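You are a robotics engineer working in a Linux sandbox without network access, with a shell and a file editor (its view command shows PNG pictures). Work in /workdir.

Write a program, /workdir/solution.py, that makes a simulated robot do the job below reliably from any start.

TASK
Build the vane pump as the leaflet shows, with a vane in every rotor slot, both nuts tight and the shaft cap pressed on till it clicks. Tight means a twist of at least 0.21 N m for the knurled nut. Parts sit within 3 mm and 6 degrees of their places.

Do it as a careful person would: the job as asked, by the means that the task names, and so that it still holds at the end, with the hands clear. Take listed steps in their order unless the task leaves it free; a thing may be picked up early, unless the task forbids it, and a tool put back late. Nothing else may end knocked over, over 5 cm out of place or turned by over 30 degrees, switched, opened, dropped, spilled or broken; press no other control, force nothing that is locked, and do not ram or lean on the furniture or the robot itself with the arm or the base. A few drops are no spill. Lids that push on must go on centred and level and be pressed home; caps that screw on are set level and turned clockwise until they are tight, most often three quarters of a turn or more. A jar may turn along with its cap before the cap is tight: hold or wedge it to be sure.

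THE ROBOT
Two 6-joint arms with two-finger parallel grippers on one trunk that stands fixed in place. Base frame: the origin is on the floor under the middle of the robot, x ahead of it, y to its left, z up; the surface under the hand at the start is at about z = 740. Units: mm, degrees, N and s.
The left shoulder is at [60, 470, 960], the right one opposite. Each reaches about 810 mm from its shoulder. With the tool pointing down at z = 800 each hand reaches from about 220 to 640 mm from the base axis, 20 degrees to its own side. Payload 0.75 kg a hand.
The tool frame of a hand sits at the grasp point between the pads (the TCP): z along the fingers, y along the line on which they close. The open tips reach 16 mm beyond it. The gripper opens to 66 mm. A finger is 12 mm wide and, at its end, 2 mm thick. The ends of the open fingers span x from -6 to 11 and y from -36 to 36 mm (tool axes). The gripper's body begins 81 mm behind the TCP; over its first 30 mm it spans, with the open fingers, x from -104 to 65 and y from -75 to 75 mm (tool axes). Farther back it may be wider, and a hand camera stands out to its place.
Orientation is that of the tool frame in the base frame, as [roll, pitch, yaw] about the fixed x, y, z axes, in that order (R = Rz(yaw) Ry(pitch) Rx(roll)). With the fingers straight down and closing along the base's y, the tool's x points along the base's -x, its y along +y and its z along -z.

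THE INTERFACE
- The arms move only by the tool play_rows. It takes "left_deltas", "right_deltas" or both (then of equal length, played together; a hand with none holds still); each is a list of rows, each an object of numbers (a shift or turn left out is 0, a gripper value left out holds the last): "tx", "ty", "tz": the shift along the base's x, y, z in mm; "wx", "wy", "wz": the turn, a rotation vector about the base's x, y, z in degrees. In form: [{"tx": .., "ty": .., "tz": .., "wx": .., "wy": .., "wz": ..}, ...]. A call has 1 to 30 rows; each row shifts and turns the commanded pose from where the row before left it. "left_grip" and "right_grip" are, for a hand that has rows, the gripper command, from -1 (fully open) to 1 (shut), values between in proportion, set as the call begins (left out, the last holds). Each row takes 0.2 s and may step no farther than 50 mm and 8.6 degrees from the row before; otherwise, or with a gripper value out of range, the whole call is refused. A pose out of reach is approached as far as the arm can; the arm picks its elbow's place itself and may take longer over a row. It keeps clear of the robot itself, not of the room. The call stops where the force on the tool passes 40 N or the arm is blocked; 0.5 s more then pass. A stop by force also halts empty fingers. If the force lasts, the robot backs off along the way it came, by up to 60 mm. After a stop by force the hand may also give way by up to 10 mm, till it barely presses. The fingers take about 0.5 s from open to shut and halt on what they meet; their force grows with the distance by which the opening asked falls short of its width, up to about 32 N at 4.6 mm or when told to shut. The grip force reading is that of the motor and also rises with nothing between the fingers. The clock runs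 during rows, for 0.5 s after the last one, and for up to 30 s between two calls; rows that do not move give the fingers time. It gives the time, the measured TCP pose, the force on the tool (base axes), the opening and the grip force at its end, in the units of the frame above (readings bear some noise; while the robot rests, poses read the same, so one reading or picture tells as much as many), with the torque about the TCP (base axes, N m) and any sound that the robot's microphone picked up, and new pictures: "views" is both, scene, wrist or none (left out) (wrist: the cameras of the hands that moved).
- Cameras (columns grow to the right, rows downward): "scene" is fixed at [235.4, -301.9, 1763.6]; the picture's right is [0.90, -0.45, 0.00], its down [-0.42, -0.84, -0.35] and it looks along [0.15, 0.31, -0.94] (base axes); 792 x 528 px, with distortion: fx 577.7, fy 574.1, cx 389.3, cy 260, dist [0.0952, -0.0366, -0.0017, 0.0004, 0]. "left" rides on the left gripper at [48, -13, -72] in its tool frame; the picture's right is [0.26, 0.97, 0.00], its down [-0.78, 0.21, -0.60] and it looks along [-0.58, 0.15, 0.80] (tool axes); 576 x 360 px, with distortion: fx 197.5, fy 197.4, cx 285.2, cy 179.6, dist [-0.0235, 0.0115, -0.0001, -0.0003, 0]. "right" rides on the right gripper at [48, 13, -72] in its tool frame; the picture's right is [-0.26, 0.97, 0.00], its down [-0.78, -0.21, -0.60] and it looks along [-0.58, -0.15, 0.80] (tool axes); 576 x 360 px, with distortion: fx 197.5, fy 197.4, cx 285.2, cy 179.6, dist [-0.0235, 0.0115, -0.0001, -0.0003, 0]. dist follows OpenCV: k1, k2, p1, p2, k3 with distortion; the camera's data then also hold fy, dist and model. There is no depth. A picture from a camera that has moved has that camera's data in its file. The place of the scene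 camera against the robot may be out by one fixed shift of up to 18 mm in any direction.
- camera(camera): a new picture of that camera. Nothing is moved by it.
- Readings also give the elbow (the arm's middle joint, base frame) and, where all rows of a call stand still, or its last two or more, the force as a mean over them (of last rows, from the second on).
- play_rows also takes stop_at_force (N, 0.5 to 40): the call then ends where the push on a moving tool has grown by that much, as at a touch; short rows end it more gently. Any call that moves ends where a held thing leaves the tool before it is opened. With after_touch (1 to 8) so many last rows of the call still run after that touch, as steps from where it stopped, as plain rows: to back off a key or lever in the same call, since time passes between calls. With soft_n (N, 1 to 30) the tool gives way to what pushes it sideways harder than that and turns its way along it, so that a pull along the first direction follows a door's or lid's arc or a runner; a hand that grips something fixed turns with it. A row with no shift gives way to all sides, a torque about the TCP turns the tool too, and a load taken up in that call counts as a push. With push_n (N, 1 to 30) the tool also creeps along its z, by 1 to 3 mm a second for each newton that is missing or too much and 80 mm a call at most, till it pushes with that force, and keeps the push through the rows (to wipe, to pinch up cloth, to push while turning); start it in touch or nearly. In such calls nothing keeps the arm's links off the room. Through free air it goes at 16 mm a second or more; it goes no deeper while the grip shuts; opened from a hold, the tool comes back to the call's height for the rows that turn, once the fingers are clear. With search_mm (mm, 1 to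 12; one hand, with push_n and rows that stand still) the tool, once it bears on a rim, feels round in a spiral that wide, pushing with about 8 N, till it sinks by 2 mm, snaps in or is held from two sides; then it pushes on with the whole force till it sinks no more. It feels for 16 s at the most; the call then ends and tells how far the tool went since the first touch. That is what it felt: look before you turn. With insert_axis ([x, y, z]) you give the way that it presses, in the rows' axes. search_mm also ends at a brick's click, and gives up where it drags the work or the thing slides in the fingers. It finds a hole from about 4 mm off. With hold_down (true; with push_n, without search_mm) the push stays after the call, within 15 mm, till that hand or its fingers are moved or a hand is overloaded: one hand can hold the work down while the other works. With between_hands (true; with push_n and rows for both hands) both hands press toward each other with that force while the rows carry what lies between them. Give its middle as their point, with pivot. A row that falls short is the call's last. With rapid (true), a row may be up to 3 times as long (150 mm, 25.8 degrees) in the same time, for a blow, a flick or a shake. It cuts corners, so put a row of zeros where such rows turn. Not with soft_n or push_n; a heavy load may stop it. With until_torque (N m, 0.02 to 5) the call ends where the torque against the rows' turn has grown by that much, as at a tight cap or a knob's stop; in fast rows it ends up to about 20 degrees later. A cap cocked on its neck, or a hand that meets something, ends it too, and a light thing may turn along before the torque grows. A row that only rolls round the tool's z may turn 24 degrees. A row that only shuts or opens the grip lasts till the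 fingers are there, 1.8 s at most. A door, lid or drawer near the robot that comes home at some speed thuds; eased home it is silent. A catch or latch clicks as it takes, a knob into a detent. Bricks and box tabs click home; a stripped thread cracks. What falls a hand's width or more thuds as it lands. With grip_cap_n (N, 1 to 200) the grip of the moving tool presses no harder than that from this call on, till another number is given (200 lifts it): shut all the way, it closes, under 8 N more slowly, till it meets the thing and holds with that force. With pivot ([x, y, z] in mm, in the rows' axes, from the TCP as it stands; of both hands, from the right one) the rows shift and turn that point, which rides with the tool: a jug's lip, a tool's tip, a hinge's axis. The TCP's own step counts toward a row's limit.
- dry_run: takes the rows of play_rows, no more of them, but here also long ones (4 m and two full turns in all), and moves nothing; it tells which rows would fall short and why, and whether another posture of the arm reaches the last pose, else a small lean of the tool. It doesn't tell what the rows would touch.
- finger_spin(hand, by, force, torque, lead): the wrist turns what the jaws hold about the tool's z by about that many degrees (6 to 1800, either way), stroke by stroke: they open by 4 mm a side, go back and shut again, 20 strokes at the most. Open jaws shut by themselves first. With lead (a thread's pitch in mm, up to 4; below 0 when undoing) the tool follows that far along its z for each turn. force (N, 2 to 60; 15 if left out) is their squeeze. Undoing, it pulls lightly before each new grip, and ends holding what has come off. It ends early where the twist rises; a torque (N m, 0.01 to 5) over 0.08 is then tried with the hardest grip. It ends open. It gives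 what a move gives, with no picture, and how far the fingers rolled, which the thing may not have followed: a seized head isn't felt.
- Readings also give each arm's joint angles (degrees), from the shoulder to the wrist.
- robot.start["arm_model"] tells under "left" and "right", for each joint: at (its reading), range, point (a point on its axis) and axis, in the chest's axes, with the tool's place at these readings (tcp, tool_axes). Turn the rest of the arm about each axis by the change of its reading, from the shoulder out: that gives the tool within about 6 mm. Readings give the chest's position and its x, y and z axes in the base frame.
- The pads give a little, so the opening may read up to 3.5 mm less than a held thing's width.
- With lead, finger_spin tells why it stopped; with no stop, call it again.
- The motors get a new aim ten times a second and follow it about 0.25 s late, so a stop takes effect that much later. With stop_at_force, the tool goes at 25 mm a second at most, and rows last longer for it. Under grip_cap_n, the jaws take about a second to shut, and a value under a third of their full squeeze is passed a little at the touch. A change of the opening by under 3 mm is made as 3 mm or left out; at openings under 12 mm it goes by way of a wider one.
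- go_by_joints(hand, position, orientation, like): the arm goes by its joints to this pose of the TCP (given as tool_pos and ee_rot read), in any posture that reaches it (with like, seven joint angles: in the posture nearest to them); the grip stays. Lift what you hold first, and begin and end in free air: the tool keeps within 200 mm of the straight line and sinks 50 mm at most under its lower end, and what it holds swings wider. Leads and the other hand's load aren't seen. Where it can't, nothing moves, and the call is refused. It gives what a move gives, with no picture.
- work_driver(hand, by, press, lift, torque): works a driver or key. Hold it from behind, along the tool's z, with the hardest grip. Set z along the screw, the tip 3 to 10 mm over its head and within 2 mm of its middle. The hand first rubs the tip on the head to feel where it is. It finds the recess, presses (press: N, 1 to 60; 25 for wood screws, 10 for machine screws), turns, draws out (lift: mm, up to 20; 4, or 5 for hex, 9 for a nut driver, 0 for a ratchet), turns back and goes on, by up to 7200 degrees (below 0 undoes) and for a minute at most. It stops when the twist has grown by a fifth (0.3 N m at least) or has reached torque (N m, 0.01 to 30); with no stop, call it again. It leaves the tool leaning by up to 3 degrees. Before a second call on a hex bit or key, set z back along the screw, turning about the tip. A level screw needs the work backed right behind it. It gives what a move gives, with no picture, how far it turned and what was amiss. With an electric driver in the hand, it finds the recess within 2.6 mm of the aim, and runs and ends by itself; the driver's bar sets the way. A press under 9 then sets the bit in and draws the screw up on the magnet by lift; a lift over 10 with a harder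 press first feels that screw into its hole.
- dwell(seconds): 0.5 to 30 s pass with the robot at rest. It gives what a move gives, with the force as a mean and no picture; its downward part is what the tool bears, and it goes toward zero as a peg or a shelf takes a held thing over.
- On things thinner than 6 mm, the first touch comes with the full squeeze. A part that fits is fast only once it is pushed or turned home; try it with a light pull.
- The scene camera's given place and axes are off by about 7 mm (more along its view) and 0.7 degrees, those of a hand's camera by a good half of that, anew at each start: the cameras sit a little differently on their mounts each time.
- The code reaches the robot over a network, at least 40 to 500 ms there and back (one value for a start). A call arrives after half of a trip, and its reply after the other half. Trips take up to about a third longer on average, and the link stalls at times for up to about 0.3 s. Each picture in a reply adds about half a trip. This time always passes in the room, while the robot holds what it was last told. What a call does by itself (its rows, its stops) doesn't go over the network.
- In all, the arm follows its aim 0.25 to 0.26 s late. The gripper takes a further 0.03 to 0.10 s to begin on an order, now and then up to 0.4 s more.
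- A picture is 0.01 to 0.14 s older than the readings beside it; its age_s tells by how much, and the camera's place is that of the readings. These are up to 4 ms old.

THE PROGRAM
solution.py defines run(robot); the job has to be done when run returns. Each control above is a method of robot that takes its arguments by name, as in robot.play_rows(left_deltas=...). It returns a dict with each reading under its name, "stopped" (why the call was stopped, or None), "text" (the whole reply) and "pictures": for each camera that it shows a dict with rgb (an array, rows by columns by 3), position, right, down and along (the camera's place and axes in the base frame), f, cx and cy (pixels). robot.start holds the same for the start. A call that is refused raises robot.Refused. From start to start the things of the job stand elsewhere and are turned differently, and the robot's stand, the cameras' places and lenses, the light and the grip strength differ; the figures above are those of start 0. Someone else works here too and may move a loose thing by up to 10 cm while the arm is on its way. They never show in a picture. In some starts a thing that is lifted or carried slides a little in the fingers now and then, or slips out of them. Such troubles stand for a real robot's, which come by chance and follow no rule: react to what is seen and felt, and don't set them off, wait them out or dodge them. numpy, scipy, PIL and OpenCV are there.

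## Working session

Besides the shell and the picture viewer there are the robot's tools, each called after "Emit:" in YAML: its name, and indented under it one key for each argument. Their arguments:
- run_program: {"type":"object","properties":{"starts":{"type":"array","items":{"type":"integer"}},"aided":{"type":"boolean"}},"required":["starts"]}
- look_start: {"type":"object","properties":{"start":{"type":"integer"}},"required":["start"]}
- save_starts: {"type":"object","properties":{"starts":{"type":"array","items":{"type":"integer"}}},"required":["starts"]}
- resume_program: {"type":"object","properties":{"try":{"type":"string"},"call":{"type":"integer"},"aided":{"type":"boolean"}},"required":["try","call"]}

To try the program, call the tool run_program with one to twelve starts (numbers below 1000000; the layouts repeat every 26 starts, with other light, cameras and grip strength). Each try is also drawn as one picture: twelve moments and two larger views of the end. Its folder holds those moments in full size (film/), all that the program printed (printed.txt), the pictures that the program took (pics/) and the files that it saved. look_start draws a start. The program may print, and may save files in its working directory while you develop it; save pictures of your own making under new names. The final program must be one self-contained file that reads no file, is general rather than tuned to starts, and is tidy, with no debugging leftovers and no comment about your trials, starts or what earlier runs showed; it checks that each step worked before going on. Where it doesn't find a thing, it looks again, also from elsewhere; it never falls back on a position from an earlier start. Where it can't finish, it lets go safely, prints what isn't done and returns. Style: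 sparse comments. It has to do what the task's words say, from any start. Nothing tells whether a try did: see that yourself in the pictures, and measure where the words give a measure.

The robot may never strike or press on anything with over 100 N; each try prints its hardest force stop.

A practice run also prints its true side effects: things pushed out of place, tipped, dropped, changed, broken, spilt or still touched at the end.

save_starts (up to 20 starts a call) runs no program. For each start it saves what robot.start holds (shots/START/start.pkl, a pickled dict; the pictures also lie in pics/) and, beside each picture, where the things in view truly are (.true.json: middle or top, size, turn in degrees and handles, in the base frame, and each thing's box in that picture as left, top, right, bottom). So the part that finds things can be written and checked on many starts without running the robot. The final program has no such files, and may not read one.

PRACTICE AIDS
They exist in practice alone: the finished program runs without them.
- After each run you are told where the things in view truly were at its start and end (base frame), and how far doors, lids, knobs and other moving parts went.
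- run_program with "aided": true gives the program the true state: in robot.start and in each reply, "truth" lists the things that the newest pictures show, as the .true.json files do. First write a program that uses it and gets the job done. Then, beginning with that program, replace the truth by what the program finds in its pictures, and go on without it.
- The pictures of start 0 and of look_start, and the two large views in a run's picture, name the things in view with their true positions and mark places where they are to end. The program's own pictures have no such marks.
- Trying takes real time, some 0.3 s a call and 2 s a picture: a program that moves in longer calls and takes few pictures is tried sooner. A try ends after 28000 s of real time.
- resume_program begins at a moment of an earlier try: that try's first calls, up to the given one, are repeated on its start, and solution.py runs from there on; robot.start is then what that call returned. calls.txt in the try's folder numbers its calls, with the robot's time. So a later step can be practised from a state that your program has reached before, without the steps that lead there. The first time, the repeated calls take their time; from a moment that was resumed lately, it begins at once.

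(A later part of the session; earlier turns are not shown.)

Emit:
run_program:
  starts: [222,223,224,225,226,227,228,229,230,231,232,233]
  aided: true

```text
start 222: the program ran to its end; ended at 2099 s after 651 calls; force stops 0; side effects: none; picture: runs/054_start222/film.png
truly, at the start (base frame, mm): bronze wear plate middle [514.0, 236.0, 762.0], turned -86.0 degrees; cam ring middle [492.0, 431.0, 761.0], turned 63.0 degrees; steel port plate middle [618.0, 244.0, 762.0], turned -86.0 degrees; pump cover middle [648.0, 441.0, 760.0], turned -100.0 degrees; dowel pin middle [629.0, -180.0, 778.0], turned -87.0 degrees; dowel pin middle [631.0, -220.0, 778.0], turned -87.0 degrees; pump shaft middle [634.0, -270.0, 791.0], turned -87.0 degrees; slotted rotor middle [632.0, -340.0, 777.0], turned -87.0 degrees; pump vane middle [547.0, -185.0, 770.0], turned 3.0 degrees; pump vane middle [549.0, -221.0, 770.0], turned 3.0 degrees; pump vane middle [551.0, -256.0, 770.0], turned 3.0 degrees; pump vane middle [553.0, -292.0, 770.0], turned 3.0 degrees; pump vane middle [555.0, -328.0, 770.0], turned 3.0 degrees; pump vane middle [557.0, -364.0, 770.0], turned 3.0 degrees; knurled nut middle [417.0, 53.0, 751.0], turned 59.0 degrees; knurled nut middle [469.0, -274.0, 751.0], turned -148.0 degrees
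truly, at the end (base frame, mm): bronze wear plate middle [742.0, 118.0, 744.0], turned 31.0 degrees; cam ring middle [492.0, 431.0, 761.0], turned 63.0 degrees; steel port plate middle [326.0, 203.0, 744.0], turned -119.0 degrees; pump cover middle [329.0, -116.0, 749.0], turned 81.0 degrees; dowel pin middle [629.0, -180.0, 778.0], turned -87.0 degrees; dowel pin middle [631.0, -220.0, 778.0], turned -87.0 degrees; pump shaft middle [634.0, -270.0, 791.0], turned -87.0 degrees; slotted rotor middle [632.0, -340.0, 777.0], turned -87.0 degrees; pump vane middle [547.0, -185.0, 770.0], turned 3.0 degrees; pump vane middle [549.0, -221.0, 770.0], turned 3.0 degrees; pump vane middle [551.0, -256.0, 770.0], turned 3.0 degrees; pump vane middle [553.0, -292.0, 770.0], turned 3.0 degrees; pump vane middle [555.0, -328.0, 770.0], turned 3.0 degrees; pump vane middle [557.0, -364.0, 770.0], turned 3.0 degrees; knurled nut middle [417.0, 53.0, 751.0], turned 59.0 degrees; knurled nut middle [469.0, -274.0, 751.0], turned -148.0 degrees

start 223: the program ran to its end; ended at 3148 s after 970 calls; force stops 0; side effects: none; picture: runs/054_start223/film.png
truly, at the start (base frame, mm): bronze wear plate middle [466.0, 176.0, 762.0], turned -80.0 degrees; cam ring middle [395.0, 53.0, 758.0], turned 107.0 degrees; steel port plate middle [569.0, 194.0, 762.0], turned -80.0 degrees; dowel pin middle [485.0, -149.0, 778.0], turned -100.0 degrees; dowel pin middle [478.0, -188.0, 778.0], turned -100.0 degrees; pump shaft middle [469.0, -237.0, 791.0], turned -100.0 degrees; slotted rotor middle [451.0, -305.0, 777.0], turned -100.0 degrees; pump vane middle [405.0, -134.0, 770.0], turned -10.0 degrees; pump vane middle [398.0, -170.0, 770.0], turned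 -10.0 degrees; pump vane middle [392.0, -205.0, 770.0], turned -10.0 degrees; pump vane middle [385.0, -240.0, 770.0], turned -10.0 degrees; pump vane middle [379.0, -276.0, 770.0], turned -10.0 degrees; pump vane middle [373.0, -311.0, 770.0], turned -10.0 degrees; knurled nut middle [602.0, -116.0, 751.0], turned 136.0 degrees; knurled nut middle [508.0, -405.0, 751.0], turned 170.0 degrees; shaft cap middle [662.0, -71.0, 748.0], turned 95.0 degrees
truly, at the end (base frame, mm): bronze wear plate middle [708.0, 20.0, 744.0], turned -108.0 degrees; cam ring middle [606.0, -323.0, 751.0], turned -20.0 degrees; steel port plate middle [557.0, 205.0, 762.0], turned -77.0 degrees; pump cover middle [287.0, -122.0, 749.0], turned 100.0 degrees; dowel pin middle [485.0, -149.0, 778.0], turned -100.0 degrees; dowel pin middle [478.0, -188.0, 778.0], turned -100.0 degrees; pump shaft middle [469.0, -237.0, 791.0], turned -100.0 degrees; slotted rotor middle [451.0, -305.0, 777.0], turned -100.0 degrees; pump vane middle [405.0, -134.0, 770.0], turned -10.0 degrees; pump vane middle [398.0, -170.0, 770.0], turned -10.0 degrees; pump vane middle [392.0, -205.0, 770.0], turned -10.0 degrees; pump vane middle [385.0, -240.0, 770.0], turned -10.0 degrees; pump vane middle [379.0, -276.0, 770.0], turned -10.0 degrees; pump vane middle [373.0, -311.0, 770.0], turned -10.0 degrees; knurled nut middle [508.0, -405.0, 751.0], turned 170.0 degrees; shaft cap middle [662.0, -71.0, 748.0], turned 95.0 degrees

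start 224: the program ran to its end; ended at 960 s after 393 calls; force stops 21, the hardest at 59 N; side effects: none; picture: runs/054_start224/film.png
truly, at the start (base frame, mm): bronze wear plate middle [420.0, 255.0, 762.0], turned -75.0 degrees; cam ring middle [312.0, 280.0, 756.0], turned 171.0 degrees; steel port plate middle [521.0, 283.0, 762.0], turned -75.0 degrees; pump cover middle [533.0, 433.0, 763.0], turned -157.0 degrees; dowel pin middle [475.0, -62.0, 778.0], turned -86.0 degrees; dowel pin middle [478.0, -102.0, 778.0], turned -86.0 degrees; pump shaft middle [481.0, -151.0, 791.0], turned -86.0 degrees; slotted rotor middle [481.0, -222.0, 777.0], turned -86.0 degrees; pump vane middle [393.0, -68.0, 770.0], turned 4.0 degrees; pump vane middle [396.0, -104.0, 770.0], turned 4.0 degrees; pump vane middle [398.0, -140.0, 770.0], turned 4.0 degrees; pump vane middle [401.0, -175.0, 770.0], turned 4.0 degrees; pump vane middle [404.0, -211.0, 770.0], turned 4.0 degrees; pump vane middle [406.0, -247.0, 770.0], turned 4.0 degrees; knurled nut middle [557.0, -247.0, 751.0], turned 166.0 degrees; knurled nut middle [619.0, -300.0, 751.0], turned 12.0 degrees
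truly, at the end (base frame, mm): bronze wear plate middle [319.0, 34.0, 744.0], turned -21.0 degrees; cam ring middle [286.0, 236.0, 751.0], turned 79.0 degrees; steel port plate middle [378.0, 324.0, 754.0], turned 20.0 degrees; pump cover middle [535.0, 437.0, 763.0], turned -160.0 degrees; dowel pin middle [475.0, -62.0, 778.0], turned -86.0 degrees; pump vane middle [398.0, -140.0, 770.0], turned 4.0 degrees; pump vane middle [401.0, -175.0, 770.0], turned 4.0 degrees; pump vane middle [404.0, -211.0, 770.0], turned 4.0 degrees; pump vane middle [406.0, -247.0, 770.0], turned 4.0 degrees; shaft cap middle [263.0, 134.0, 748.0], turned -100.0 degrees; pump parts holder middle [441.0, -154.0, 753.0], turned -86.0 degrees; leaflet middle [722.0, 104.0, 873.0], turned -95.0 degrees; ribbed board middle [452.0, 338.0, 749.0], turned -76.0 degrees

start 225: the program ran to its end; ended at 978 s after 340 calls; force stops 0; side effects: none; picture: runs/054_start225/film.png
truly, at the start (base frame, mm): bronze wear plate middle [415.0, 189.0, 762.0], turned -84.0 degrees; cam ring middle [430.0, 48.0, 757.0], turned -46.0 degrees; steel port plate middle [519.0, 201.0, 762.0], turned -84.0 degrees; pump cover middle [504.0, 377.0, 763.0], turned -31.0 degrees; dowel pin middle [678.0, -151.0, 778.0], turned -116.0 degrees; dowel pin middle [661.0, -187.0, 778.0], turned -116.0 degrees; pump shaft middle [639.0, -232.0, 791.0], turned -116.0 degrees; slotted rotor middle [603.0, -292.0, 777.0], turned -116.0 degrees; pump vane middle [605.0, -115.0, 770.0], turned -26.0 degrees; pump vane middle [589.0, -148.0, 770.0], turned -26.0 degrees; pump vane middle [573.0, -180.0, 770.0], turned -26.0 degrees; pump vane middle [557.0, -212.0, 770.0], turned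 -26.0 degrees; pump vane middle [542.0, -245.0, 770.0], turned -26.0 degrees; pump vane middle [526.0, -277.0, 770.0], turned -26.0 degrees; knurled nut middle [368.0, -180.0, 751.0], turned 18.0 degrees; knurled nut middle [312.0, -314.0, 751.0], turned 110.0 degrees
truly, at the end (base frame, mm): bronze wear plate middle [415.0, 189.0, 762.0], turned -84.0 degrees; cam ring middle [327.0, -4.0, 751.0], turned -119.0 degrees; steel port plate middle [285.0, 158.0, 744.0], turned -141.0 degrees; pump cover middle [671.0, 232.0, 749.0], turned 100.0 degrees; dowel pin middle [678.0, -151.0, 778.0], turned -116.0 degrees; dowel pin middle [661.0, -187.0, 778.0], turned -116.0 degrees; pump shaft middle [639.0, -232.0, 791.0], turned -116.0 degrees; slotted rotor middle [603.0, -292.0, 777.0], turned -116.0 degrees; pump vane middle [605.0, -115.0, 770.0], turned -26.0 degrees; pump vane middle [589.0, -148.0, 770.0], turned -26.0 degrees; pump vane middle [573.0, -180.0, 770.0], turned -26.0 degrees; pump vane middle [557.0, -212.0, 770.0], turned -26.0 degrees; pump vane middle [542.0, -245.0, 770.0], turned -26.0 degrees; pump vane middle [526.0, -277.0, 770.0], turned -26.0 degrees; knurled nut middle [368.0, -180.0, 751.0], turned 18.0 degrees; knurled nut middle [312.0, -314.0, 751.0], turned 110.0 degrees

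start 226: the program ran to its end; ended at 685 s after 279 calls; force stops 0; side effects: none; picture: runs/054_start226/film.png
truly, at the start (base frame, mm): bronze wear plate middle [325.0, 133.0, 762.0], turned -99.0 degrees; cam ring middle [310.0, 348.0, 757.0], turned -120.0 degrees; steel port plate middle [427.0, 116.0, 762.0], turned -99.0 degrees; pump cover middle [447.0, 289.0, 764.0], turned -144.0 degrees; dowel pin middle [534.0, -162.0, 778.0], turned -69.0 degrees; dowel pin middle [548.0, -200.0, 778.0], turned -69.0 degrees; pump shaft middle [566.0, -246.0, 791.0], turned -69.0 degrees; slotted rotor middle [586.0, -314.0, 777.0], turned -69.0 degrees; pump vane middle [457.0, -192.0, 770.0], turned 21.0 degrees; pump vane middle [470.0, -226.0, 770.0], turned 21.0 degrees; pump vane middle [483.0, -259.0, 770.0], turned 21.0 degrees; pump vane middle [496.0, -293.0, 770.0], turned 21.0 degrees; pump vane middle [509.0, -326.0, 770.0], turned 21.0 degrees; pump vane middle [522.0, -360.0, 770.0], turned 21.0 degrees; knurled nut middle [345.0, -49.0, 751.0], turned 97.0 degrees; knurled nut middle [407.0, -457.0, 751.0], turned -166.0 degrees
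truly, at the end (base frame, mm): bronze wear plate middle [362.0, -319.0, 744.0], turned 140.0 degrees; cam ring middle [310.0, 348.0, 757.0], turned -120.0 degrees; steel port plate middle [606.0, 390.0, 744.0], turned -77.0 degrees; pump cover middle [326.0, -162.0, 749.0], turned 119.0 degrees; dowel pin middle [534.0, -162.0, 778.0], turned -69.0 degrees; dowel pin middle [548.0, -200.0, 778.0], turned -69.0 degrees; pump shaft middle [566.0, -246.0, 791.0], turned -69.0 degrees; slotted rotor middle [586.0, -314.0, 777.0], turned -69.0 degrees; pump vane middle [457.0, -192.0, 770.0], turned 21.0 degrees; pump vane middle [470.0, -226.0, 770.0], turned 21.0 degrees; pump vane middle [483.0, -259.0, 770.0], turned 21.0 degrees; pump vane middle [496.0, -293.0, 770.0], turned 21.0 degrees; pump vane middle [509.0, -326.0, 770.0], turned 21.0 degrees; pump vane middle [522.0, -360.0, 770.0], turned 21.0 degrees; knurled nut middle [345.0, -49.0, 751.0], turned 97.0 degrees; knurled nut middle [407.0, -457.0, 751.0], turned -166.0 degrees

start 227: the program ran to its end; ended at 763 s after 348 calls; force stops 0; side effects: none; picture: runs/054_start227/film.png
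truly, at the start (base frame, mm): bronze wear plate middle [466.0, 197.0, 762.0], turned -94.0 degrees; cam ring middle [556.0, 36.0, 759.0], turned 165.0 degrees; steel port plate middle [570.0, 190.0, 762.0], turned -94.0 degrees; pump cover middle [631.0, 339.0, 764.0], turned -53.0 degrees; dowel pin middle [603.0, -165.0, 778.0], turned -77.0 degrees; dowel pin middle [612.0, -204.0, 778.0], turned -77.0 degrees; pump shaft middle [623.0, -252.0, 791.0], turned -77.0 degrees; slotted rotor middle [633.0, -322.0, 777.0], turned -77.0 degrees; pump vane middle [523.0, -183.0, 770.0], turned 13.0 degrees; pump vane middle [531.0, -218.0, 770.0], turned 13.0 degrees; pump vane middle [539.0, -253.0, 770.0], turned 13.0 degrees; pump vane middle [547.0, -288.0, 770.0], turned 13.0 degrees; pump vane middle [555.0, -323.0, 770.0], turned 13.0 degrees; pump vane middle [563.0, -358.0, 770.0], turned 13.0 degrees; knurled nut middle [273.0, -17.0, 751.0], turned 19.0 degrees; knurled nut middle [355.0, -340.0, 751.0], turned -79.0 degrees
truly, at the end (base frame, mm): bronze wear plate middle [317.0, 44.0, 744.0], turned -98.0 degrees; cam ring middle [313.0, 282.0, 751.0], turned -98.0 degrees; steel port plate middle [570.0, 190.0, 762.0], turned -94.0 degrees; pump cover middle [319.0, -119.0, 749.0], turned -100.0 degrees; dowel pin middle [612.0, -204.0, 778.0], turned -77.0 degrees; pump shaft middle [623.0, -252.0, 791.0], turned -77.0 degrees; slotted rotor middle [633.0, -322.0, 777.0], turned -77.0 degrees; pump vane middle [531.0, -218.0, 770.0], turned 13.0 degrees; pump vane middle [539.0, -253.0, 770.0], turned 13.0 degrees; pump vane middle [547.0, -288.0, 770.0], turned 13.0 degrees; pump vane middle [555.0, -323.0, 770.0], turned 13.0 degrees; pump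 vane middle [563.0, -358.0, 770.0], turned 13.0 degrees; knurled nut middle [273.0, -17.0, 751.0], turned 19.0 degrees; knurled nut middle [355.0, -340.0, 751.0], turned -79.0 degrees; ribbed board middle [523.0, 259.0, 749.0], turned -94.0 degrees; pump parts holder middle [584.0, -261.0, 753.0], turned -77.0 degrees

start 228: the program ran to its end; ended at 715 s after 265 calls; force stops 0; side effects: none; picture: runs/054_start228/film.png
truly, at the start (base frame, mm): bronze wear plate middle [418.0, 72.0, 762.0], turned -81.0 degrees; cam ring middle [313.0, 227.0, 760.0], turned -11.0 degrees; steel port plate middle [521.0, 89.0, 762.0], turned -81.0 degrees; pump cover middle [504.0, 295.0, 757.0], turned -25.0 degrees; dowel pin middle [564.0, -238.0, 778.0], turned -84.0 degrees; dowel pin middle [568.0, -278.0, 778.0], turned -84.0 degrees; pump shaft middle [573.0, -328.0, 791.0], turned -84.0 degrees; slotted rotor middle [574.0, -398.0, 777.0], turned -84.0 degrees; pump vane middle [482.0, -247.0, 770.0], turned 6.0 degrees; pump vane middle [486.0, -282.0, 770.0], turned 6.0 degrees; pump vane middle [489.0, -318.0, 770.0], turned 6.0 degrees; pump vane middle [493.0, -354.0, 770.0], turned 6.0 degrees; pump vane middle [497.0, -390.0, 770.0], turned 6.0 degrees; pump vane middle [500.0, -426.0, 770.0], turned 6.0 degrees; knurled nut middle [636.0, -152.0, 751.0], turned -146.0 degrees; knurled nut middle [399.0, -48.0, 751.0], turned -10.0 degrees
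truly, at the end (base frame, mm): bronze wear plate middle [576.0, -27.0, 744.0], turned -92.0 degrees; cam ring middle [322.0, -279.0, 751.0], turned 100.0 degrees; steel port plate middle [279.0, -80.0, 744.0], turned -121.0 degrees; pump cover middle [504.0, 295.0, 757.0], turned -25.0 degrees; dowel pin middle [564.0, -238.0, 778.0], turned -84.0 degrees; dowel pin middle [568.0, -278.0, 778.0], turned -84.0 degrees; pump shaft middle [573.0, -328.0, 791.0], turned -84.0 degrees; slotted rotor middle [574.0, -398.0, 777.0], turned -84.0 degrees; pump vane middle [482.0, -247.0, 770.0], turned 6.0 degrees; pump vane middle [486.0, -282.0, 770.0], turned 6.0 degrees; pump vane middle [489.0, -318.0, 770.0], turned 6.0 degrees; pump vane middle [493.0, -354.0, 770.0], turned 6.0 degrees; pump vane middle [497.0, -390.0, 770.0], turned 6.0 degrees; pump vane middle [500.0, -426.0, 770.0], turned 6.0 degrees; knurled nut middle [636.0, -152.0, 751.0], turned -146.0 degrees; knurled nut middle [399.0, -48.0, 751.0], turned -10.0 degrees

start 229: the program ran to its end; ended at 955 s after 336 calls; force stops 0; side effects: none; picture: runs/054_start229/film.png
truly, at the start (base frame, mm): bronze wear plate middle [413.0, 186.0, 762.0], turned -89.0 degrees; cam ring middle [483.0, 55.0, 758.0], turned -167.0 degrees; steel port plate middle [517.0, 187.0, 762.0], turned -89.0 degrees; pump cover middle [584.0, 329.0, 758.0], turned 96.0 degrees; dowel pin middle [613.0, -194.0, 778.0], turned -96.0 degrees; dowel pin middle [609.0, -234.0, 778.0], turned -96.0 degrees; pump shaft middle [604.0, -283.0, 791.0], turned -96.0 degrees; slotted rotor middle [591.0, -352.0, 777.0], turned -96.0 degrees; pump vane middle [532.0, -186.0, 770.0], turned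 -6.0 degrees; pump vane middle [528.0, -221.0, 770.0], turned -6.0 degrees; pump vane middle [525.0, -257.0, 770.0], turned -6.0 degrees; pump vane middle [521.0, -293.0, 770.0], turned -6.0 degrees; pump vane middle [517.0, -329.0, 770.0], turned -6.0 degrees; pump vane middle [514.0, -365.0, 770.0], turned -6.0 degrees; knurled nut middle [629.0, -121.0, 751.0], turned -155.0 degrees; knurled nut middle [395.0, -285.0, 751.0], turned -73.0 degrees
truly, at the end (base frame, mm): bronze wear plate middle [411.0, 190.0, 762.0], turned -90.0 degrees; cam ring middle [713.0, -37.0, 751.0], turned 57.0 degrees; steel port plate middle [327.0, -113.0, 744.0], turned -100.0 degrees; pump cover middle [331.0, -397.0, 749.0], turned 102.0 degrees; dowel pin middle [613.0, -194.0, 778.0], turned -96.0 degrees; dowel pin middle [609.0, -234.0, 778.0], turned -96.0 degrees; pump shaft middle [604.0, -283.0, 791.0], turned -96.0 degrees; slotted rotor middle [591.0, -352.0, 777.0], turned -96.0 degrees; pump vane middle [532.0, -186.0, 770.0], turned -6.0 degrees; pump vane middle [528.0, -221.0, 770.0], turned -6.0 degrees; pump vane middle [525.0, -257.0, 770.0], turned -6.0 degrees; pump vane middle [521.0, -293.0, 770.0], turned -6.0 degrees; pump vane middle [517.0, -329.0, 770.0], turned -6.0 degrees; pump vane middle [514.0, -365.0, 770.0], turned -6.0 degrees; knurled nut middle [629.0, -121.0, 751.0], turned -155.0 degrees; knurled nut middle [395.0, -285.0, 751.0], turned -73.0 degrees

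start 230: the program ran to its end; ended at 453 s after 224 calls; force stops 0; side effects: none; picture: runs/054_start230/film.png
truly, at the start (base frame, mm): bronze wear plate middle [510.0, 268.0, 762.0], turned -79.0 degrees; steel port plate middle [612.0, 288.0, 762.0], turned -79.0 degrees; pump cover middle [654.0, 396.0, 762.0], turned -169.0 degrees; dowel pin middle [551.0, -121.0, 778.0], turned -103.0 degrees; dowel pin middle [542.0, -160.0, 778.0], turned -103.0 degrees; pump shaft middle [531.0, -209.0, 791.0], turned -103.0 degrees; slotted rotor middle [510.0, -276.0, 777.0], turned -103.0 degrees; pump vane middle [471.0, -103.0, 770.0], turned -13.0 degrees; pump vane middle [463.0, -138.0, 770.0], turned -13.0 degrees; pump vane middle [455.0, -173.0, 770.0], turned -13.0 degrees; pump vane middle [447.0, -209.0, 770.0], turned -13.0 degrees; pump vane middle [439.0, -244.0, 770.0], turned -13.0 degrees; pump vane middle [431.0, -279.0, 770.0], turned -13.0 degrees; knurled nut middle [375.0, 13.0, 751.0], turned -58.0 degrees; knurled nut middle [374.0, 87.0, 751.0], turned 138.0 degrees; shaft cap middle [295.0, -61.0, 748.0], turned 98.0 degrees
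truly, at the end (base frame, mm): bronze wear plate middle [351.0, 405.0, 744.0], turned 60.0 degrees; cam ring middle [581.0, 487.0, 760.0], turned -119.0 degrees; steel port plate middle [316.0, 285.0, 744.0], turned 80.0 degrees; pump cover middle [277.0, 41.0, 749.0], turned 120.0 degrees; dowel pin middle [551.0, -121.0, 778.0], turned -103.0 degrees; dowel pin middle [542.0, -160.0, 778.0], turned -103.0 degrees; pump shaft middle [531.0, -209.0, 791.0], turned -103.0 degrees; slotted rotor middle [510.0, -276.0, 777.0], turned -103.0 degrees; pump vane middle [471.0, -103.0, 770.0], turned -13.0 degrees; pump vane middle [463.0, -138.0, 770.0], turned -13.0 degrees; pump vane middle [455.0, -173.0, 770.0], turned -13.0 degrees; pump vane middle [439.0, -244.0, 770.0], turned -13.0 degrees; pump vane middle [431.0, -279.0, 770.0], turned -13.0 degrees; knurled nut middle [375.0, 13.0, 751.0], turned -58.0 degrees; knurled nut middle [374.0, 87.0, 751.0], turned 138.0 degrees; shaft cap middle [295.0, -61.0, 748.0], turned 98.0 degrees

start 231: the program ran to its end; ended at 550 s after 249 calls; force stops 0; side effects: none; picture: runs/054_start231/film.png
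truly, at the start (base frame, mm): bronze wear plate middle [516.0, 231.0, 762.0], turned -88.0 degrees; cam ring middle [497.0, 427.0, 761.0], turned -78.0 degrees; steel port plate middle [619.0, 235.0, 762.0], turned -88.0 degrees; pump cover middle [342.0, 180.0, 749.0], turned 13.0 degrees; dowel pin middle [448.0, -132.0, 778.0], turned -80.0 degrees; dowel pin middle [455.0, -172.0, 778.0], turned -80.0 degrees; pump shaft middle [463.0, -221.0, 791.0], turned -80.0 degrees; slotted rotor middle [470.0, -291.0, 777.0], turned -80.0 degrees; pump vane middle [367.0, -146.0, 770.0], turned 10.0 degrees; pump vane middle [373.0, -182.0, 770.0], turned 10.0 degrees; pump vane middle [380.0, -217.0, 770.0], turned 10.0 degrees; pump vane middle [386.0, -253.0, 770.0], turned 10.0 degrees; pump vane middle [392.0, -288.0, 770.0], turned 10.0 degrees; pump vane middle [398.0, -324.0, 770.0], turned 10.0 degrees; knurled nut middle [615.0, -4.0, 751.0], turned -49.0 degrees; knurled nut middle [606.0, -98.0, 751.0], turned 114.0 degrees
truly, at the end (base frame, mm): bronze wear plate middle [324.0, 359.0, 744.0], turned -121.0 degrees; cam ring middle [320.0, -2.0, 751.0], turned -100.0 degrees; steel port plate middle [620.0, 235.0, 762.0], turned -88.0 degrees; pump cover middle [322.0, 157.0, 749.0], turned -121.0 degrees; dowel pin middle [448.0, -132.0, 778.0], turned -80.0 degrees; dowel pin middle [455.0, -172.0, 778.0], turned -80.0 degrees; pump shaft middle [463.0, -221.0, 791.0], turned -80.0 degrees; slotted rotor middle [470.0, -291.0, 777.0], turned -80.0 degrees; pump vane middle [367.0, -146.0, 770.0], turned 10.0 degrees; pump vane middle [373.0, -182.0, 770.0], turned 10.0 degrees; pump vane middle [380.0, -217.0, 770.0], turned 10.0 degrees; pump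 vane middle [386.0, -253.0, 770.0], turned 10.0 degrees; pump vane middle [392.0, -288.0, 770.0], turned 10.0 degrees; pump vane middle [398.0, -324.0, 770.0], turned 10.0 degrees; knurled nut middle [615.0, -4.0, 751.0], turned -49.0 degrees; knurled nut middle [606.0, -98.0, 751.0], turned 114.0 degrees

start 232: the program ran to its end; ended at 710 s after 315 calls; force stops 0; side effects: none; picture: runs/054_start232/film.png
truly, at the start (base frame, mm): bronze wear plate middle [432.0, 226.0, 762.0], turned -116.0 degrees; cam ring middle [413.0, 359.0, 761.0], turned -25.0 degrees; steel port plate middle [525.0, 180.0, 762.0], turned -116.0 degrees; pump cover middle [600.0, 330.0, 765.0], turned 65.0 degrees; dowel pin middle [570.0, -213.0, 778.0], turned -99.0 degrees; dowel pin middle [564.0, -253.0, 778.0], turned -99.0 degrees; pump shaft middle [556.0, -302.0, 791.0], turned -99.0 degrees; slotted rotor middle [539.0, -370.0, 777.0], turned -99.0 degrees; pump vane middle [489.0, -200.0, 770.0], turned -9.0 degrees; pump vane middle [483.0, -236.0, 770.0], turned -9.0 degrees; pump vane middle [478.0, -271.0, 770.0], turned -9.0 degrees; pump vane middle [472.0, -307.0, 770.0], turned -9.0 degrees; pump vane middle [466.0, -342.0, 770.0], turned -9.0 degrees; pump vane middle [460.0, -378.0, 770.0], turned -9.0 degrees; knurled nut middle [397.0, -67.0, 751.0], turned 179.0 degrees; knurled nut middle [652.0, -348.0, 751.0], turned 150.0 degrees
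truly, at the end (base frame, mm): bronze wear plate middle [281.0, -116.0, 744.0], turned -99.0 degrees; cam ring middle [314.0, 405.0, 751.0], turned -99.0 degrees; steel port plate middle [323.0, -316.0, 744.0], turned 120.0 degrees; pump cover middle [600.0, 332.0, 765.0], turned 64.0 degrees; dowel pin middle [570.0, -213.0, 778.0], turned -99.0 degrees; dowel pin middle [564.0, -253.0, 778.0], turned -99.0 degrees; pump shaft middle [556.0, -302.0, 791.0], turned -99.0 degrees; slotted rotor middle [539.0, -370.0, 777.0], turned -99.0 degrees; pump vane middle [489.0, -200.0, 770.0], turned -9.0 degrees; pump vane middle [483.0, -236.0, 770.0], turned -9.0 degrees; pump vane middle [460.0, -378.0, 770.0], turned -9.0 degrees; knurled nut middle [397.0, -67.0, 751.0], turned 179.0 degrees; knurled nut middle [652.0, -348.0, 751.0], turned 150.0 degrees; shaft cap middle [299.0, 7.0, 748.0], turned 133.0 degrees; pump parts holder middle [516.0, -296.0, 753.0], turned -99.0 degrees; ribbed board middle [508.0, 263.0, 749.0], turned -116.0 degrees

start 233: the program ran to its end; ended at 1072 s after 479 calls; force stops 30, the hardest at 61 N; side effects: none; picture: runs/054_start233/film.png
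truly, at the start (base frame, mm): bronze wear plate middle [492.0, 170.0, 762.0], turned -71.0 degrees; cam ring middle [402.0, 179.0, 756.0], turned -65.0 degrees; steel port plate middle [590.0, 204.0, 762.0], turned -71.0 degrees; pump cover middle [567.0, 424.0, 755.0], turned -141.0 degrees; dowel pin middle [573.0, -254.0, 778.0], turned -85.0 degrees; dowel pin middle [577.0, -294.0, 778.0], turned -85.0 degrees; pump shaft middle [581.0, -344.0, 791.0], turned -85.0 degrees; slotted rotor middle [580.0, -414.0, 777.0], turned -85.0 degrees; pump vane middle [492.0, -261.0, 770.0], turned 5.0 degrees; pump vane middle [495.0, -296.0, 770.0], turned 5.0 degrees; pump vane middle [497.0, -332.0, 770.0], turned 5.0 degrees; pump vane middle [500.0, -368.0, 770.0], turned 5.0 degrees; pump vane middle [503.0, -404.0, 770.0], turned 5.0 degrees; pump vane middle [506.0, -440.0, 770.0], turned 5.0 degrees; knurled nut middle [274.0, -266.0, 751.0], turned 18.0 degrees; knurled nut middle [301.0, -390.0, 751.0], turned -153.0 degrees
truly, at the end (base frame, mm): bronze wear plate middle [491.0, 170.0, 762.0], turned -71.0 degrees; cam ring middle [318.0, 2.0, 751.0], turned -79.0 degrees; steel port plate middle [688.0, -234.0, 744.0], turned 129.0 degrees; pump cover middle [323.0, -153.0, 749.0], turned 100.0 degrees; dowel pin middle [573.0, -254.0, 778.0], turned -85.0 degrees; dowel pin middle [577.0, -294.0, 778.0], turned -85.0 degrees; pump shaft middle [581.0, -344.0, 791.0], turned -85.0 degrees; slotted rotor middle [580.0, -414.0, 777.0], turned -85.0 degrees; pump vane middle [492.0, -261.0, 770.0], turned 5.0 degrees; pump vane middle [495.0, -296.0, 770.0], turned 5.0 degrees; pump vane middle [497.0, -332.0, 770.0], turned 5.0 degrees; pump vane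 middle [500.0, -368.0, 770.0], turned 5.0 degrees; pump vane middle [503.0, -404.0, 770.0], turned 5.0 degrees; pump vane middle [506.0, -440.0, 770.0], turned 5.0 degrees; knurled nut middle [274.0, -266.0, 751.0], turned 18.0 degrees; knurled nut middle [301.0, -390.0, 751.0], turned -153.0 degrees
```

```bash
cd /workdir; for s in 222 223 224 225 226 227 228 229 230 231 232 233; do echo == $s; grep -E 'PRINT (TOSS|DRAGGED|GOT|FAILED|PICKED.*x 22)|drag ' runs/054_start$s/log.txt | cut -c1-150 | head -24; cat runs/054_start$s/printed.txt | sort | uniq -c | cut -c1-120; done
```

```text
== 222
 131.5 PRINT TOSS steel plate [610 55 830]
 158.8 drag inf -> 2.3 [608 57 751] ('left', '[601 97 740]', np.float64(145.0))
 188.5 PRINT DRAGGED steel plate [608 57 751] [597 87 750] inf -> inf TRUE [602 96 752] yaw -81 tilt 16
 216.3 drag inf -> 1.4 [599 88 750] ('left', '[592 127 740]', np.float64(155.0))
 251.3 PRINT DRAGGED steel plate [599 88 750] [584 117 750] inf -> 0.3 TRUE [590 125 751] yaw -75 tilt 8
 290.7 PRINT GOT steel plate held t7 TRUE [590 123 785] yaw -83 tilt 8
 356.1 PRINT GOT steel plate held t8 TRUE [583 123 787] yaw -91 tilt 8
 406.5 PRINT TOSS cover [632 278 831]
 427.1 drag inf -> 0.8 [631 276 765] ('left', '[685 321 740]', np.float64(160.00000000000003))
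 475.9 PRINT DRAGGED cover [631 276 765] [676 294 760] inf -> 0.0 TRUE [678 305 760] yaw -172 tilt 12
 501.8 PRINT GOT cover held t11 TRUE [678 305 798] yaw -172 tilt 12
 554.7 PRINT TOSS bronze plate [536 34 936]
2098.9 PRINT FAILED bronze plate
== 223
 156.5 PRINT TOSS cover [542 110 831]
 212.6 PRINT GOT cover held t3 TRUE [550 108 798] yaw 131 tilt 4
 266.9 PRINT TOSS bronze plate [481 38 898]
 839.3 drag inf -> 0.9 [462 291 763] ('left', '[368 326 740]', np.float64(180.0))
 935.5 PRINT DRAGGED bronze plate [462 291 763] [442 264 775] inf -> 0.0 TRUE [708 20 744] yaw -108 tilt 180
2908.2 drag inf -> inf [577 185 751] None
2908.2 PRINT DRAGGED bronze plate [577 185 751] [577 185 751] inf -> inf TRUE [708 20 744] yaw -108 tilt 180
2908.2 PRINT FAILED bronze plate
3005.4 PRINT TOSS cam ring [343 54 841]
3085.9 PRINT PICKED cam ring x 22 t0 TRUE [347 53 784] yaw 96 tilt 1
3125.3 PRINT GOT cam ring held t0 TRUE [278 42 782] yaw 100 tilt 0
== 224
  92.8 PRINT TOSS bronze plate [547 174 852]
 139.0 PRINT GOT bronze plate held t9 TRUE [550 169 786] yaw -77 tilt 10
 196.5 PRINT TOSS cam ring [384 203 882]
 222.3 drag inf -> 0.2 [408 192 758] ('left', '[368 192 740]', np.float64(180.0))
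 271.8 PRINT DRAGGED cam ring [408 192 758] [382 190 759] inf -> 0.0 TRUE [389 187 758] yaw -171 tilt 9
 304.4 PRINT GOT cam ring held t9 TRUE [388 187 797] yaw -171 tilt 9
 351.5 PRINT TOSS steel plate [458 117 923]
 960.3 PRINT FAILED steel plate
== 225
 115.6 PRINT TOSS cam ring [611 84 829]
 259.1 drag inf -> inf [657 34 747] None
 259.1 PRINT DRAGGED cam ring [657 34 747] [657 34 747] inf -> inf TRUE [661 39 751] yaw -82 tilt 0
 414.4 drag inf -> 4.9 [656 39 751] ('left', '[628 197 740]', np.float64(125.00000000000001))
 468.2 PRINT DRAGGED cam ring [656 39 751] [625 155 751] inf -> 2.4 TRUE [630 157 751] yaw -91 tilt 0
 500.1 PRINT GOT cam ring held t2 TRUE [647 151 782] yaw -86 tilt 2
 549.7 PRINT TOSS steel plate [536 101 899]
 571.0 drag inf -> 0.8 [538 105 764] ('left', '[500 119 740]', np.float64(169.99999999999997))
 612.4 PRINT DRAGGED steel plate [538 105 764] [523 112 761] inf -> 0.1 TRUE [527 115 760] yaw -88 tilt 7
 640.4 PRINT GOT steel plate held t7 TRUE [527 115 796] yaw -87 tilt 7
 685.8 PRINT TOSS cover [538 46 896]
 977.9 PRINT FAILED cover
== 226
 111.2 PRINT TOSS steel plate [535 6 829]
 321.6 PRINT GOT steel plate held t11 TRUE [566 -20 783] yaw -65 tilt 10
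 379.1 PRINT TOSS cover [499 141 866]
 402.0 drag inf -> 0.2 [499 141 761] ('left', '[519 175 740]', np.float64(180.0))
 462.6 PRINT DRAGGED cover [499 141 761] [506 150 759] inf -> 0.0 TRUE [511 148 759] yaw 168 tilt 12
 494.8 PRINT GOT cover held t11 TRUE [512 147 798] yaw 168 tilt 12
 552.3 PRINT TOSS bronze plate [409 -24 886]
 620.8 PRINT PICKED bronze plate x 22 t13 TRUE [397 -29 787] yaw -91 tilt 13
 666.8 PRINT GOT bronze plate held t0 TRUE [405 -323 784] yaw 139 tilt 0
== 227
 118.3 PRINT TOSS cover [569 2 837]
 167.3 PRINT GOT cover held t9 TRUE [579 11 816] yaw -53 tilt 10
 224.1 PRINT TOSS bronze plate [468 36 902]
 248.5 drag inf -> 0.7 [489 62 764] ('left', '[458 87 748]', np.float64(175.0))
 294.6 PRINT DRAGGED bronze plate [489 62 764] [474 77 744] inf -> 0.5 TRUE [467 86 744] yaw -26 tilt 180
 507.0 PRINT GOT bronze plate held t0 TRUE [317 42 773] yaw -98 tilt 1
 561.8 PRINT TOSS cam ring [589 9 795]
 608.3 drag 4.9 -> 3.9 [597 3 750] None
 608.3 PRINT DRAGGED cam ring [597 3 750] [597 3 750] 4.9 -> 4.9 TRUE [595 7 751] yaw 137 tilt 0
 648.5 PRINT PICKED cam ring x 22 t2 TRUE [605 -2 781] yaw 137 tilt 1
 746.9 PRINT GOT cam ring held t3 TRUE [309 407 790] yaw -99 tilt 0
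== 228
 121.7 PRINT TOSS bronze plate [572 -22 805]
 150.7 drag inf -> inf [573 -19 738] None
 150.7 PRINT DRAGGED bronze plate [573 -19 738] [573 -19 738] inf -> inf TRUE [576 -27 744] yaw -92 tilt 0
 188.1 drag inf -> inf [573 -19 738] None
 188.1 PRINT DRAGGED bronze plate [573 -19 738] [573 -19 738] inf -> inf TRUE [576 -27 744] yaw -92 tilt 0
 226.3 drag inf -> inf [573 -19 738] None
 226.3 PRINT DRAGGED bronze plate [573 -19 738] [573 -19 738] inf -> inf TRUE [576 -27 744] yaw -92 tilt 0
 264.9 drag inf -> inf [573 -19 738] None
 264.9 PRINT DRAGGED bronze plate [573 -19 738] [573 -19 738] inf -> inf TRUE [576 -27 744] yaw -92 tilt 0
 304.2 drag inf -> inf [573 -19 738] None
 304.2 PRINT DRAGGED bronze plate [573 -19 738] [573 -19 738] inf -> inf TRUE [576 -27 744] yaw -92 tilt 0
 304.2 PRINT FAILED bronze plate
 398.9 PRINT TOSS cam ring [314 -10 853]
 425.7 drag inf -> 0.2 [316 -10 751] ('left', '[286 16 740]', np.float64(180.0))
 496.6 PRINT DRAGGED cam ring [316 -10 751] [297 6 751] inf -> 0.0 TRUE [294 7 751] yaw 104 tilt 0
 531.5 PRINT GOT cam ring held t0 TRUE [293 5 787] yaw 104 tilt 0
 583.1 PRINT TOSS steel plate [522 50 893]
 647.1 PRINT PICKED steel plate x 22 t14 TRUE [516 44 788] yaw -87 tilt 15
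 697.9 PRINT GOT steel plate held t0 TRUE [276 -122 785] yaw -101 tilt 0
== 229
 165.6 PRINT TOSS cam ring [593 -34 857]
 482.8 drag inf -> inf [704 -38 747] None
 482.8 PRINT DRAGGED cam ring [704 -38 747] [704 -38 747] inf -> inf TRUE [713 -37 751] yaw 57 tilt 180
 551.3 drag inf -> inf [705 -38 747] None
 551.3 PRINT DRAGGED cam ring [705 -38 747] [705 -38 747] inf -> inf TRUE [713 -37 751] yaw 57 tilt 180
 601.9 drag inf -> inf [731 -115 786] None
 601.9 PRINT DRAGGED cam ring [731 -115 786] [731 -115 786] inf -> inf TRUE [713 -37 751] yaw 57 tilt 180
 601.9 PRINT FAILED cam ring
 647.1 PRINT TOSS steel plate [538 87 895]
 669.0 drag inf -> 0.8 [538 88 747] ('left', '[500 102 740]', np.float64(169.99999999999997))
 707.9 PRINT DRAGGED steel plate [538 88 747] [507 98 746] inf -> 0.1 TRUE [508 103 750] yaw -90 tilt 8
 756.2 PRINT GOT steel plate held t7 TRUE [507 104 786] yaw -90 tilt 8
 808.7 PRINT TOSS cover [592 135 850]
 885.5 PRINT PICKED cover x 22 t0 TRUE [601 146 788] yaw 88 tilt 0
 932.6 PRINT GOT cover held t0 TRUE [364 44 787] yaw 80 tilt 0
== 230
  91.8 PRINT TOSS steel plate [542 155 840]
 156.9 PRINT GOT steel plate held t13 TRUE [549 169 792] yaw -145 tilt 13
 202.9 PRINT TOSS cover [594 224 855]
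 226.0 drag inf -> 0.4 [594 209 760] ('left', '[587 170 740]', np.float64(169.99999999999997))
 276.2 PRINT DRAGGED cover [594 209 760] [600 186 758] inf -> 0.0 TRUE [596 198 756] yaw 131 tilt 8
 302.5 PRINT GOT cover held t7 TRUE [597 196 794] yaw 131 tilt 8
 345.7 PRINT TOSS bronze plate [514 233 890]
 402.7 PRINT PICKED bronze plate x 22 t0 TRUE [509 243 799] yaw -81 tilt 1
 435.4 PRINT GOT bronze plate held t0 TRUE [315 162 784] yaw -59 tilt 1
== 231
 106.5 PRINT TOSS cover [539 76 838]
 217.8 PRINT GOT cover held t0 TRUE [317 155 777] yaw -100 tilt 1
 257.3 PRINT TOSS bronze plate [516 180 890]
 281.3 drag inf -> 0.6 [517 180 754] ('left', '[486 154 740]', np.float64(180.0))
 337.5 PRINT DRAGGED bronze plate [517 180 754] [496 160 751] inf -> 0.0 TRUE [495 158 753] yaw -88 tilt 11
 365.1 PRINT GOT bronze plate held t11 TRUE [498 159 790] yaw -88 tilt 12
 422.1 PRINT TOSS cam ring [511 275 861]
 495.4 PRINT PICKED cam ring x 22 t23 TRUE [480 273 795] yaw -128 tilt 24
 532.4 PRINT GOT cam ring held t0 TRUE [277 1 784] yaw -101 tilt 1
== 232
 100.7 PRINT TOSS bronze plate [585 9 832]
 125.4 drag inf -> 4.9 [593 10 739] ('left', '[606 79 740]', np.float64(145.0))
 163.7 PRINT DRAGGED bronze plate [593 10 739] [596 67 743] inf -> 1.5 TRUE [592 79 744] yaw -66 tilt 0
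 197.7 PRINT GOT bronze plate held t0 TRUE [589 80 777] yaw -66 tilt 1
 251.9 PRINT TOSS cam ring [498 107 900]
 280.3 drag inf -> 0.5 [502 128 770] ('left', '[432 128 740]', np.float64(180.0))
 338.1 PRINT DRAGGED cam ring [502 128 770] [450 128 762] inf -> 0.1 TRUE [445 139 764] yaw 55 tilt 16
 376.9 PRINT GOT cam ring held t15 TRUE [444 139 801] yaw 55 tilt 16
 432.5 PRINT TOSS steel plate [515 80 890]
 484.6 PRINT PICKED steel plate x 22 t164 TRUE [497 147 795] yaw -159 tilt 166
 689.8 PRINT GOT steel plate held t1 TRUE [270 116 771] yaw 102 tilt 1
== 233
 150.4 PRINT TOSS cam ring [582 -13 841]
 189.9 drag inf -> 5.0 [585 -19 751] ('left', '[602 79 740]', np.float64(130.0))
 235.1 PRINT DRAGGED cam ring [585 -19 751] [587 49 751] inf -> 3.2 TRUE [584 52 751] yaw -105 tilt 0
 311.4 PRINT GOT cam ring held t0 TRUE [314 -4 783] yaw -81 tilt 1
 353.1 PRINT TOSS steel plate [480 -53 938]
 390.1 drag inf -> inf [483 -51 798] None
 390.1 PRINT DRAGGED steel plate [483 -51 798] [483 -51 798] inf -> 0.4 TRUE [688 -234 744] yaw 129 tilt 0
 910.1 PRINT FAILED steel plate
 939.7 PRINT TOSS cover [574 173 828]
1007.6 PRINT PICKED cover x 22 t0 TRUE [567 180 804] yaw 146 tilt 1
1053.0 PRINT GOT cover held t0 TRUE [280 119 786] yaw 81 tilt 0
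```

```bash
cd /workdir; grep -vE ' mv | grip |look|TEXT' runs/054_start224/log.txt | awk '$1>350' | cut -c1-170 | head -60; echo; grep -n -m1 -B22 STOPPED runs/054_start224/log.txt | cut -c1-200; cat runs/054_start224/printed.txt
```

```text
 351.5 PRINT TOSS steel plate [458 117 923]
 354.7 PRINT steel plate: tossed
 358.4    try [466 125 752] 0.48
 372.9    fits 19/0.48/t8/-7 -12/0.12/t18/-17 -12/0.02/t3/-0 -13/0.02/t3/0 -14/0.28/t161/-16
 372.9    try [477 61 799] 0.47
 391.6    fits 67/0.47/t99/2 66/0.47/t99/2 64/0.20/t99/-1 64/0.18/t99/-1 62/0.17/t99/-0
 391.6    identify ring 0.53 steel 0.65 cover 0.54
 391.6 PRINT FOUND True [477 60 798] t1 TRUE [378 324 754] yaw 20 tilt 180
 391.6 direct inf detour 3.0
 421.8    identify ring 0.50 steel 0.65 cover 0.55
 437.5 STOPPED play_rows stopped in row 6 (left hand): the force on the tool passed its limit at 54 N (the readings are from after the stop); the commanded pose is now th
 447.0 STOPPED play_rows stopped in row 5 (left hand): the force on the tool passed its limit at 49 N (the readings are from after the stop); the commanded pose is now th
 455.6 STOPPED play_rows stopped in row 22 (left hand): the force on the tool passed its limit at 47 N (the readings are from after the stop); the commanded pose is now t
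 458.2 STOPPED play_rows stopped in row 6 (left hand): the force on the tool passed its limit at 54 N (the readings are from after the stop); the commanded pose is now th
 468.1 STOPPED play_rows stopped in row 5 (left hand): the force on the tool passed its limit at 58 N (the readings are from after the stop); the commanded pose is now th
 475.6 PRINT steel plate: the steel plate is stuck
 483.2    try [547 -18 802] 0.39
 497.1    fits
 497.1    try [478 59 798] 0.35
 515.2    fits 65/0.65/t1/-1 18/0.27/t3/-2 10/0.42/t5/-18 10/0.47/t2/-5 8/0.41/t7/-18
 515.2    identify ring 0.62 steel 0.69 cover 0.54
 515.2 PRINT FOUND True [478 60 798] t1 TRUE [378 324 754] yaw 20 tilt 180
 515.2 direct 0.4 detour inf
 536.0    identify ring 0.57 steel 0.66 cover 0.58
 549.3 STOPPED play_rows stopped in row 6 (left hand): the force on the tool passed its limit at 56 N (the readings are from after the stop); the commanded pose is now th
 559.0 STOPPED play_rows stopped in row 5 (left hand): the force on the tool passed its limit at 58 N (the readings are from after the stop); the commanded pose is now th
 568.9 STOPPED play_rows stopped in row 6 (left hand): the force on the tool passed its limit at 56 N (the readings are from after the stop); the commanded pose is now th
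 577.4 STOPPED play_rows stopped in row 22 (left hand): the force on the tool passed its limit at 48 N (the readings are from after the stop); the commanded pose is now t
 580.0 STOPPED play_rows stopped in row 6 (left hand): the force on the tool passed its limit at 52 N (the readings are from after the stop); the commanded pose is now th
 587.5 PRINT steel plate: the steel plate is stuck
 596.0    try [544 -16 802] 0.51
 606.7    fits
 606.7    try [544 73 811] 0.46
 615.9    fits 34/0.29/t52/-6 31/0.48/t77/-10 30/0.19/t50/2 29/0.45/t77/-10 25/0.14/t87/8
 615.9    try [473 60 803] 0.39
 637.0    fits 29/0.46/t7/-2 16/0.34/t3/-1 15/0.29/t1/-1 10/0.14/t25/-15 8/0.19/t9/-7
 647.4    try [521 64 855] 0.37
 659.0    fits 67/0.68/t1/-1 67/0.69/t1/-1 11/0.43/t8/-9 11/0.15/t154/-14 9/0.25/t166/-7
 659.0    identify ring 0.39 steel 0.69 cover 0.59
 659.0 PRINT FOUND True [478 60 799] t1 TRUE [378 324 754] yaw 20 tilt 180
 659.0 direct 1.2 detour inf
 669.2    identify ring 0.49 steel 0.64 cover 0.56
 683.9 STOPPED play_rows stopped in row 6 (left hand): the force on the tool passed its limit at 50 N (the readings are from after the stop); the commanded pose is now th
 693.6 STOPPED play_rows stopped in row 5 (left hand): the force on the tool passed its limit at 59 N (the readings are from after the stop); the commanded pose is now th
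 703.2 STOPPED play_rows stopped in row 5 (left hand): the force on the tool passed its limit at 57 N (the readings are from after the stop); the commanded pose is now th
 712.7 STOPPED play_rows stopped in row 5 (left hand): the force on the tool passed its limit at 56 N (the readings are from after the stop); the commanded pose is now th
 720.0 PRINT steel plate: the steel plate is stuck
 727.1    try [546 -17 802] 0.54
 740.0    fits
 740.0    try [566 -30 787] 0.53
 746.7    fits 57/0.49/t63/23 56/0.49/t63/23 51/0.32/t52/-9 48/0.29/t52/-3 46/0.30/t53/-3
 746.7    try [542 74 812] 0.43
 756.5    fits 50/0.49/t49/-17 30/0.23/t51/-5 29/0.26/t51/8 27/0.22/t53/-0 9/0.16/t50/-1
 767.0    try [478 60 799] 0.49
 785.5    fits 48/0.56/t3/-1 45/0.56/t4/-1 41/0.44/t2/-1 40/0.44/t2/-1 29/0.36/t107/4
 785.5    identify ring 0.63 steel 0.68 cover 0.57
 785.5 PRINT FOUND True [478 60 797] t3 TRUE [378 324 754] yaw 20 tilt 180
 794.9    identify ring 0.63 steel 0.68 cover 0.53
 794.9 direct 1.7 detour 3.0
 820.3    identify ring 0.26 steel 0.27 cover 0.32

200- 372.9    try [477 61 799] 0.47
201- 382.3  mv l 10  [435 63 893] miss [-1.7 -0.3 -0.9] 0.3 Fz -0
202- 383.2 look 50 l[-1 3.1 2.4] 
203- 390.6  mv l 9  [465 73 901] miss [0.1 -0.6 0.7] 0.4 Fz 1
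204- 391.6 look 51 l[0.1 2.6 -2] 
205- 391.6    fits 67/0.47/t99/2 66/0.47/t99/2 64/0.20/t99/-1 64/0.18/t99/-1 62/0.17/t99/-0
206- 391.6    identify ring 0.53 steel 0.65 cover 0.54
207- 391.6 PRINT FOUND True [477 60 798] t1 TRUE [378 324 754] yaw 20 tilt 180
208- 391.6 direct inf detour 3.0
209- 420.0  mv l 25  [478 94 869] miss [-1.2 -1.2 -2.6] 0.5 Fz -1
210- 421.8 look 52 l[-1.3 2.4 0.6] steel:0.89/21
211- 421.8    identify ring 0.50 steel 0.65 cover 0.55
212- 424.9  mv l 5  [479 80 826] miss [0.9 0.6 0.7] 0.3 Fz 2
213- 425.8 look 53 l[-0.6 0.7 0.9] steel:0.66/167
214- 427.3  mv l 2  [478 81 823] miss [0.9 1.6 -1.3] 0.4 Fz -4
215- 428.2  mv l 1  [478 81 822] miss [-0.6 0.8 -1.2] 0.2 Fz -3
216- 429.4  mv l 2 c [477 81 815] miss [-1.3 2.8 -3.5] 0.6 Fz -0
217- 430.3 look 54 l[-0.6 0.4 0.4] steel:0.60/201
218- 431.6  mv l 1 c [478 81 814] miss [0.7 -0.4 1.5] 0.1 Fz 1
219- 432.7  mv l 1 c [478 81 814] miss [-0.9 0.1 -2.2] 0.3 Fz 1
220- 434.4  grip l 0 -> 58.1 [0.7 0.5 -0.3]
221- 435.3 look 55 l[0.1 0.1 -0.3] steel:0.59/209 held [-18.3 0.1 19.8] t1.1 inB [-0.4 0 -7.4 180]
222: 437.5 STOPPED play_rows stopped in row 6 (left hand): the force on the tool passed its limit at 54 N (the readings are from after the stop); the commanded pose is now the measured one
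```

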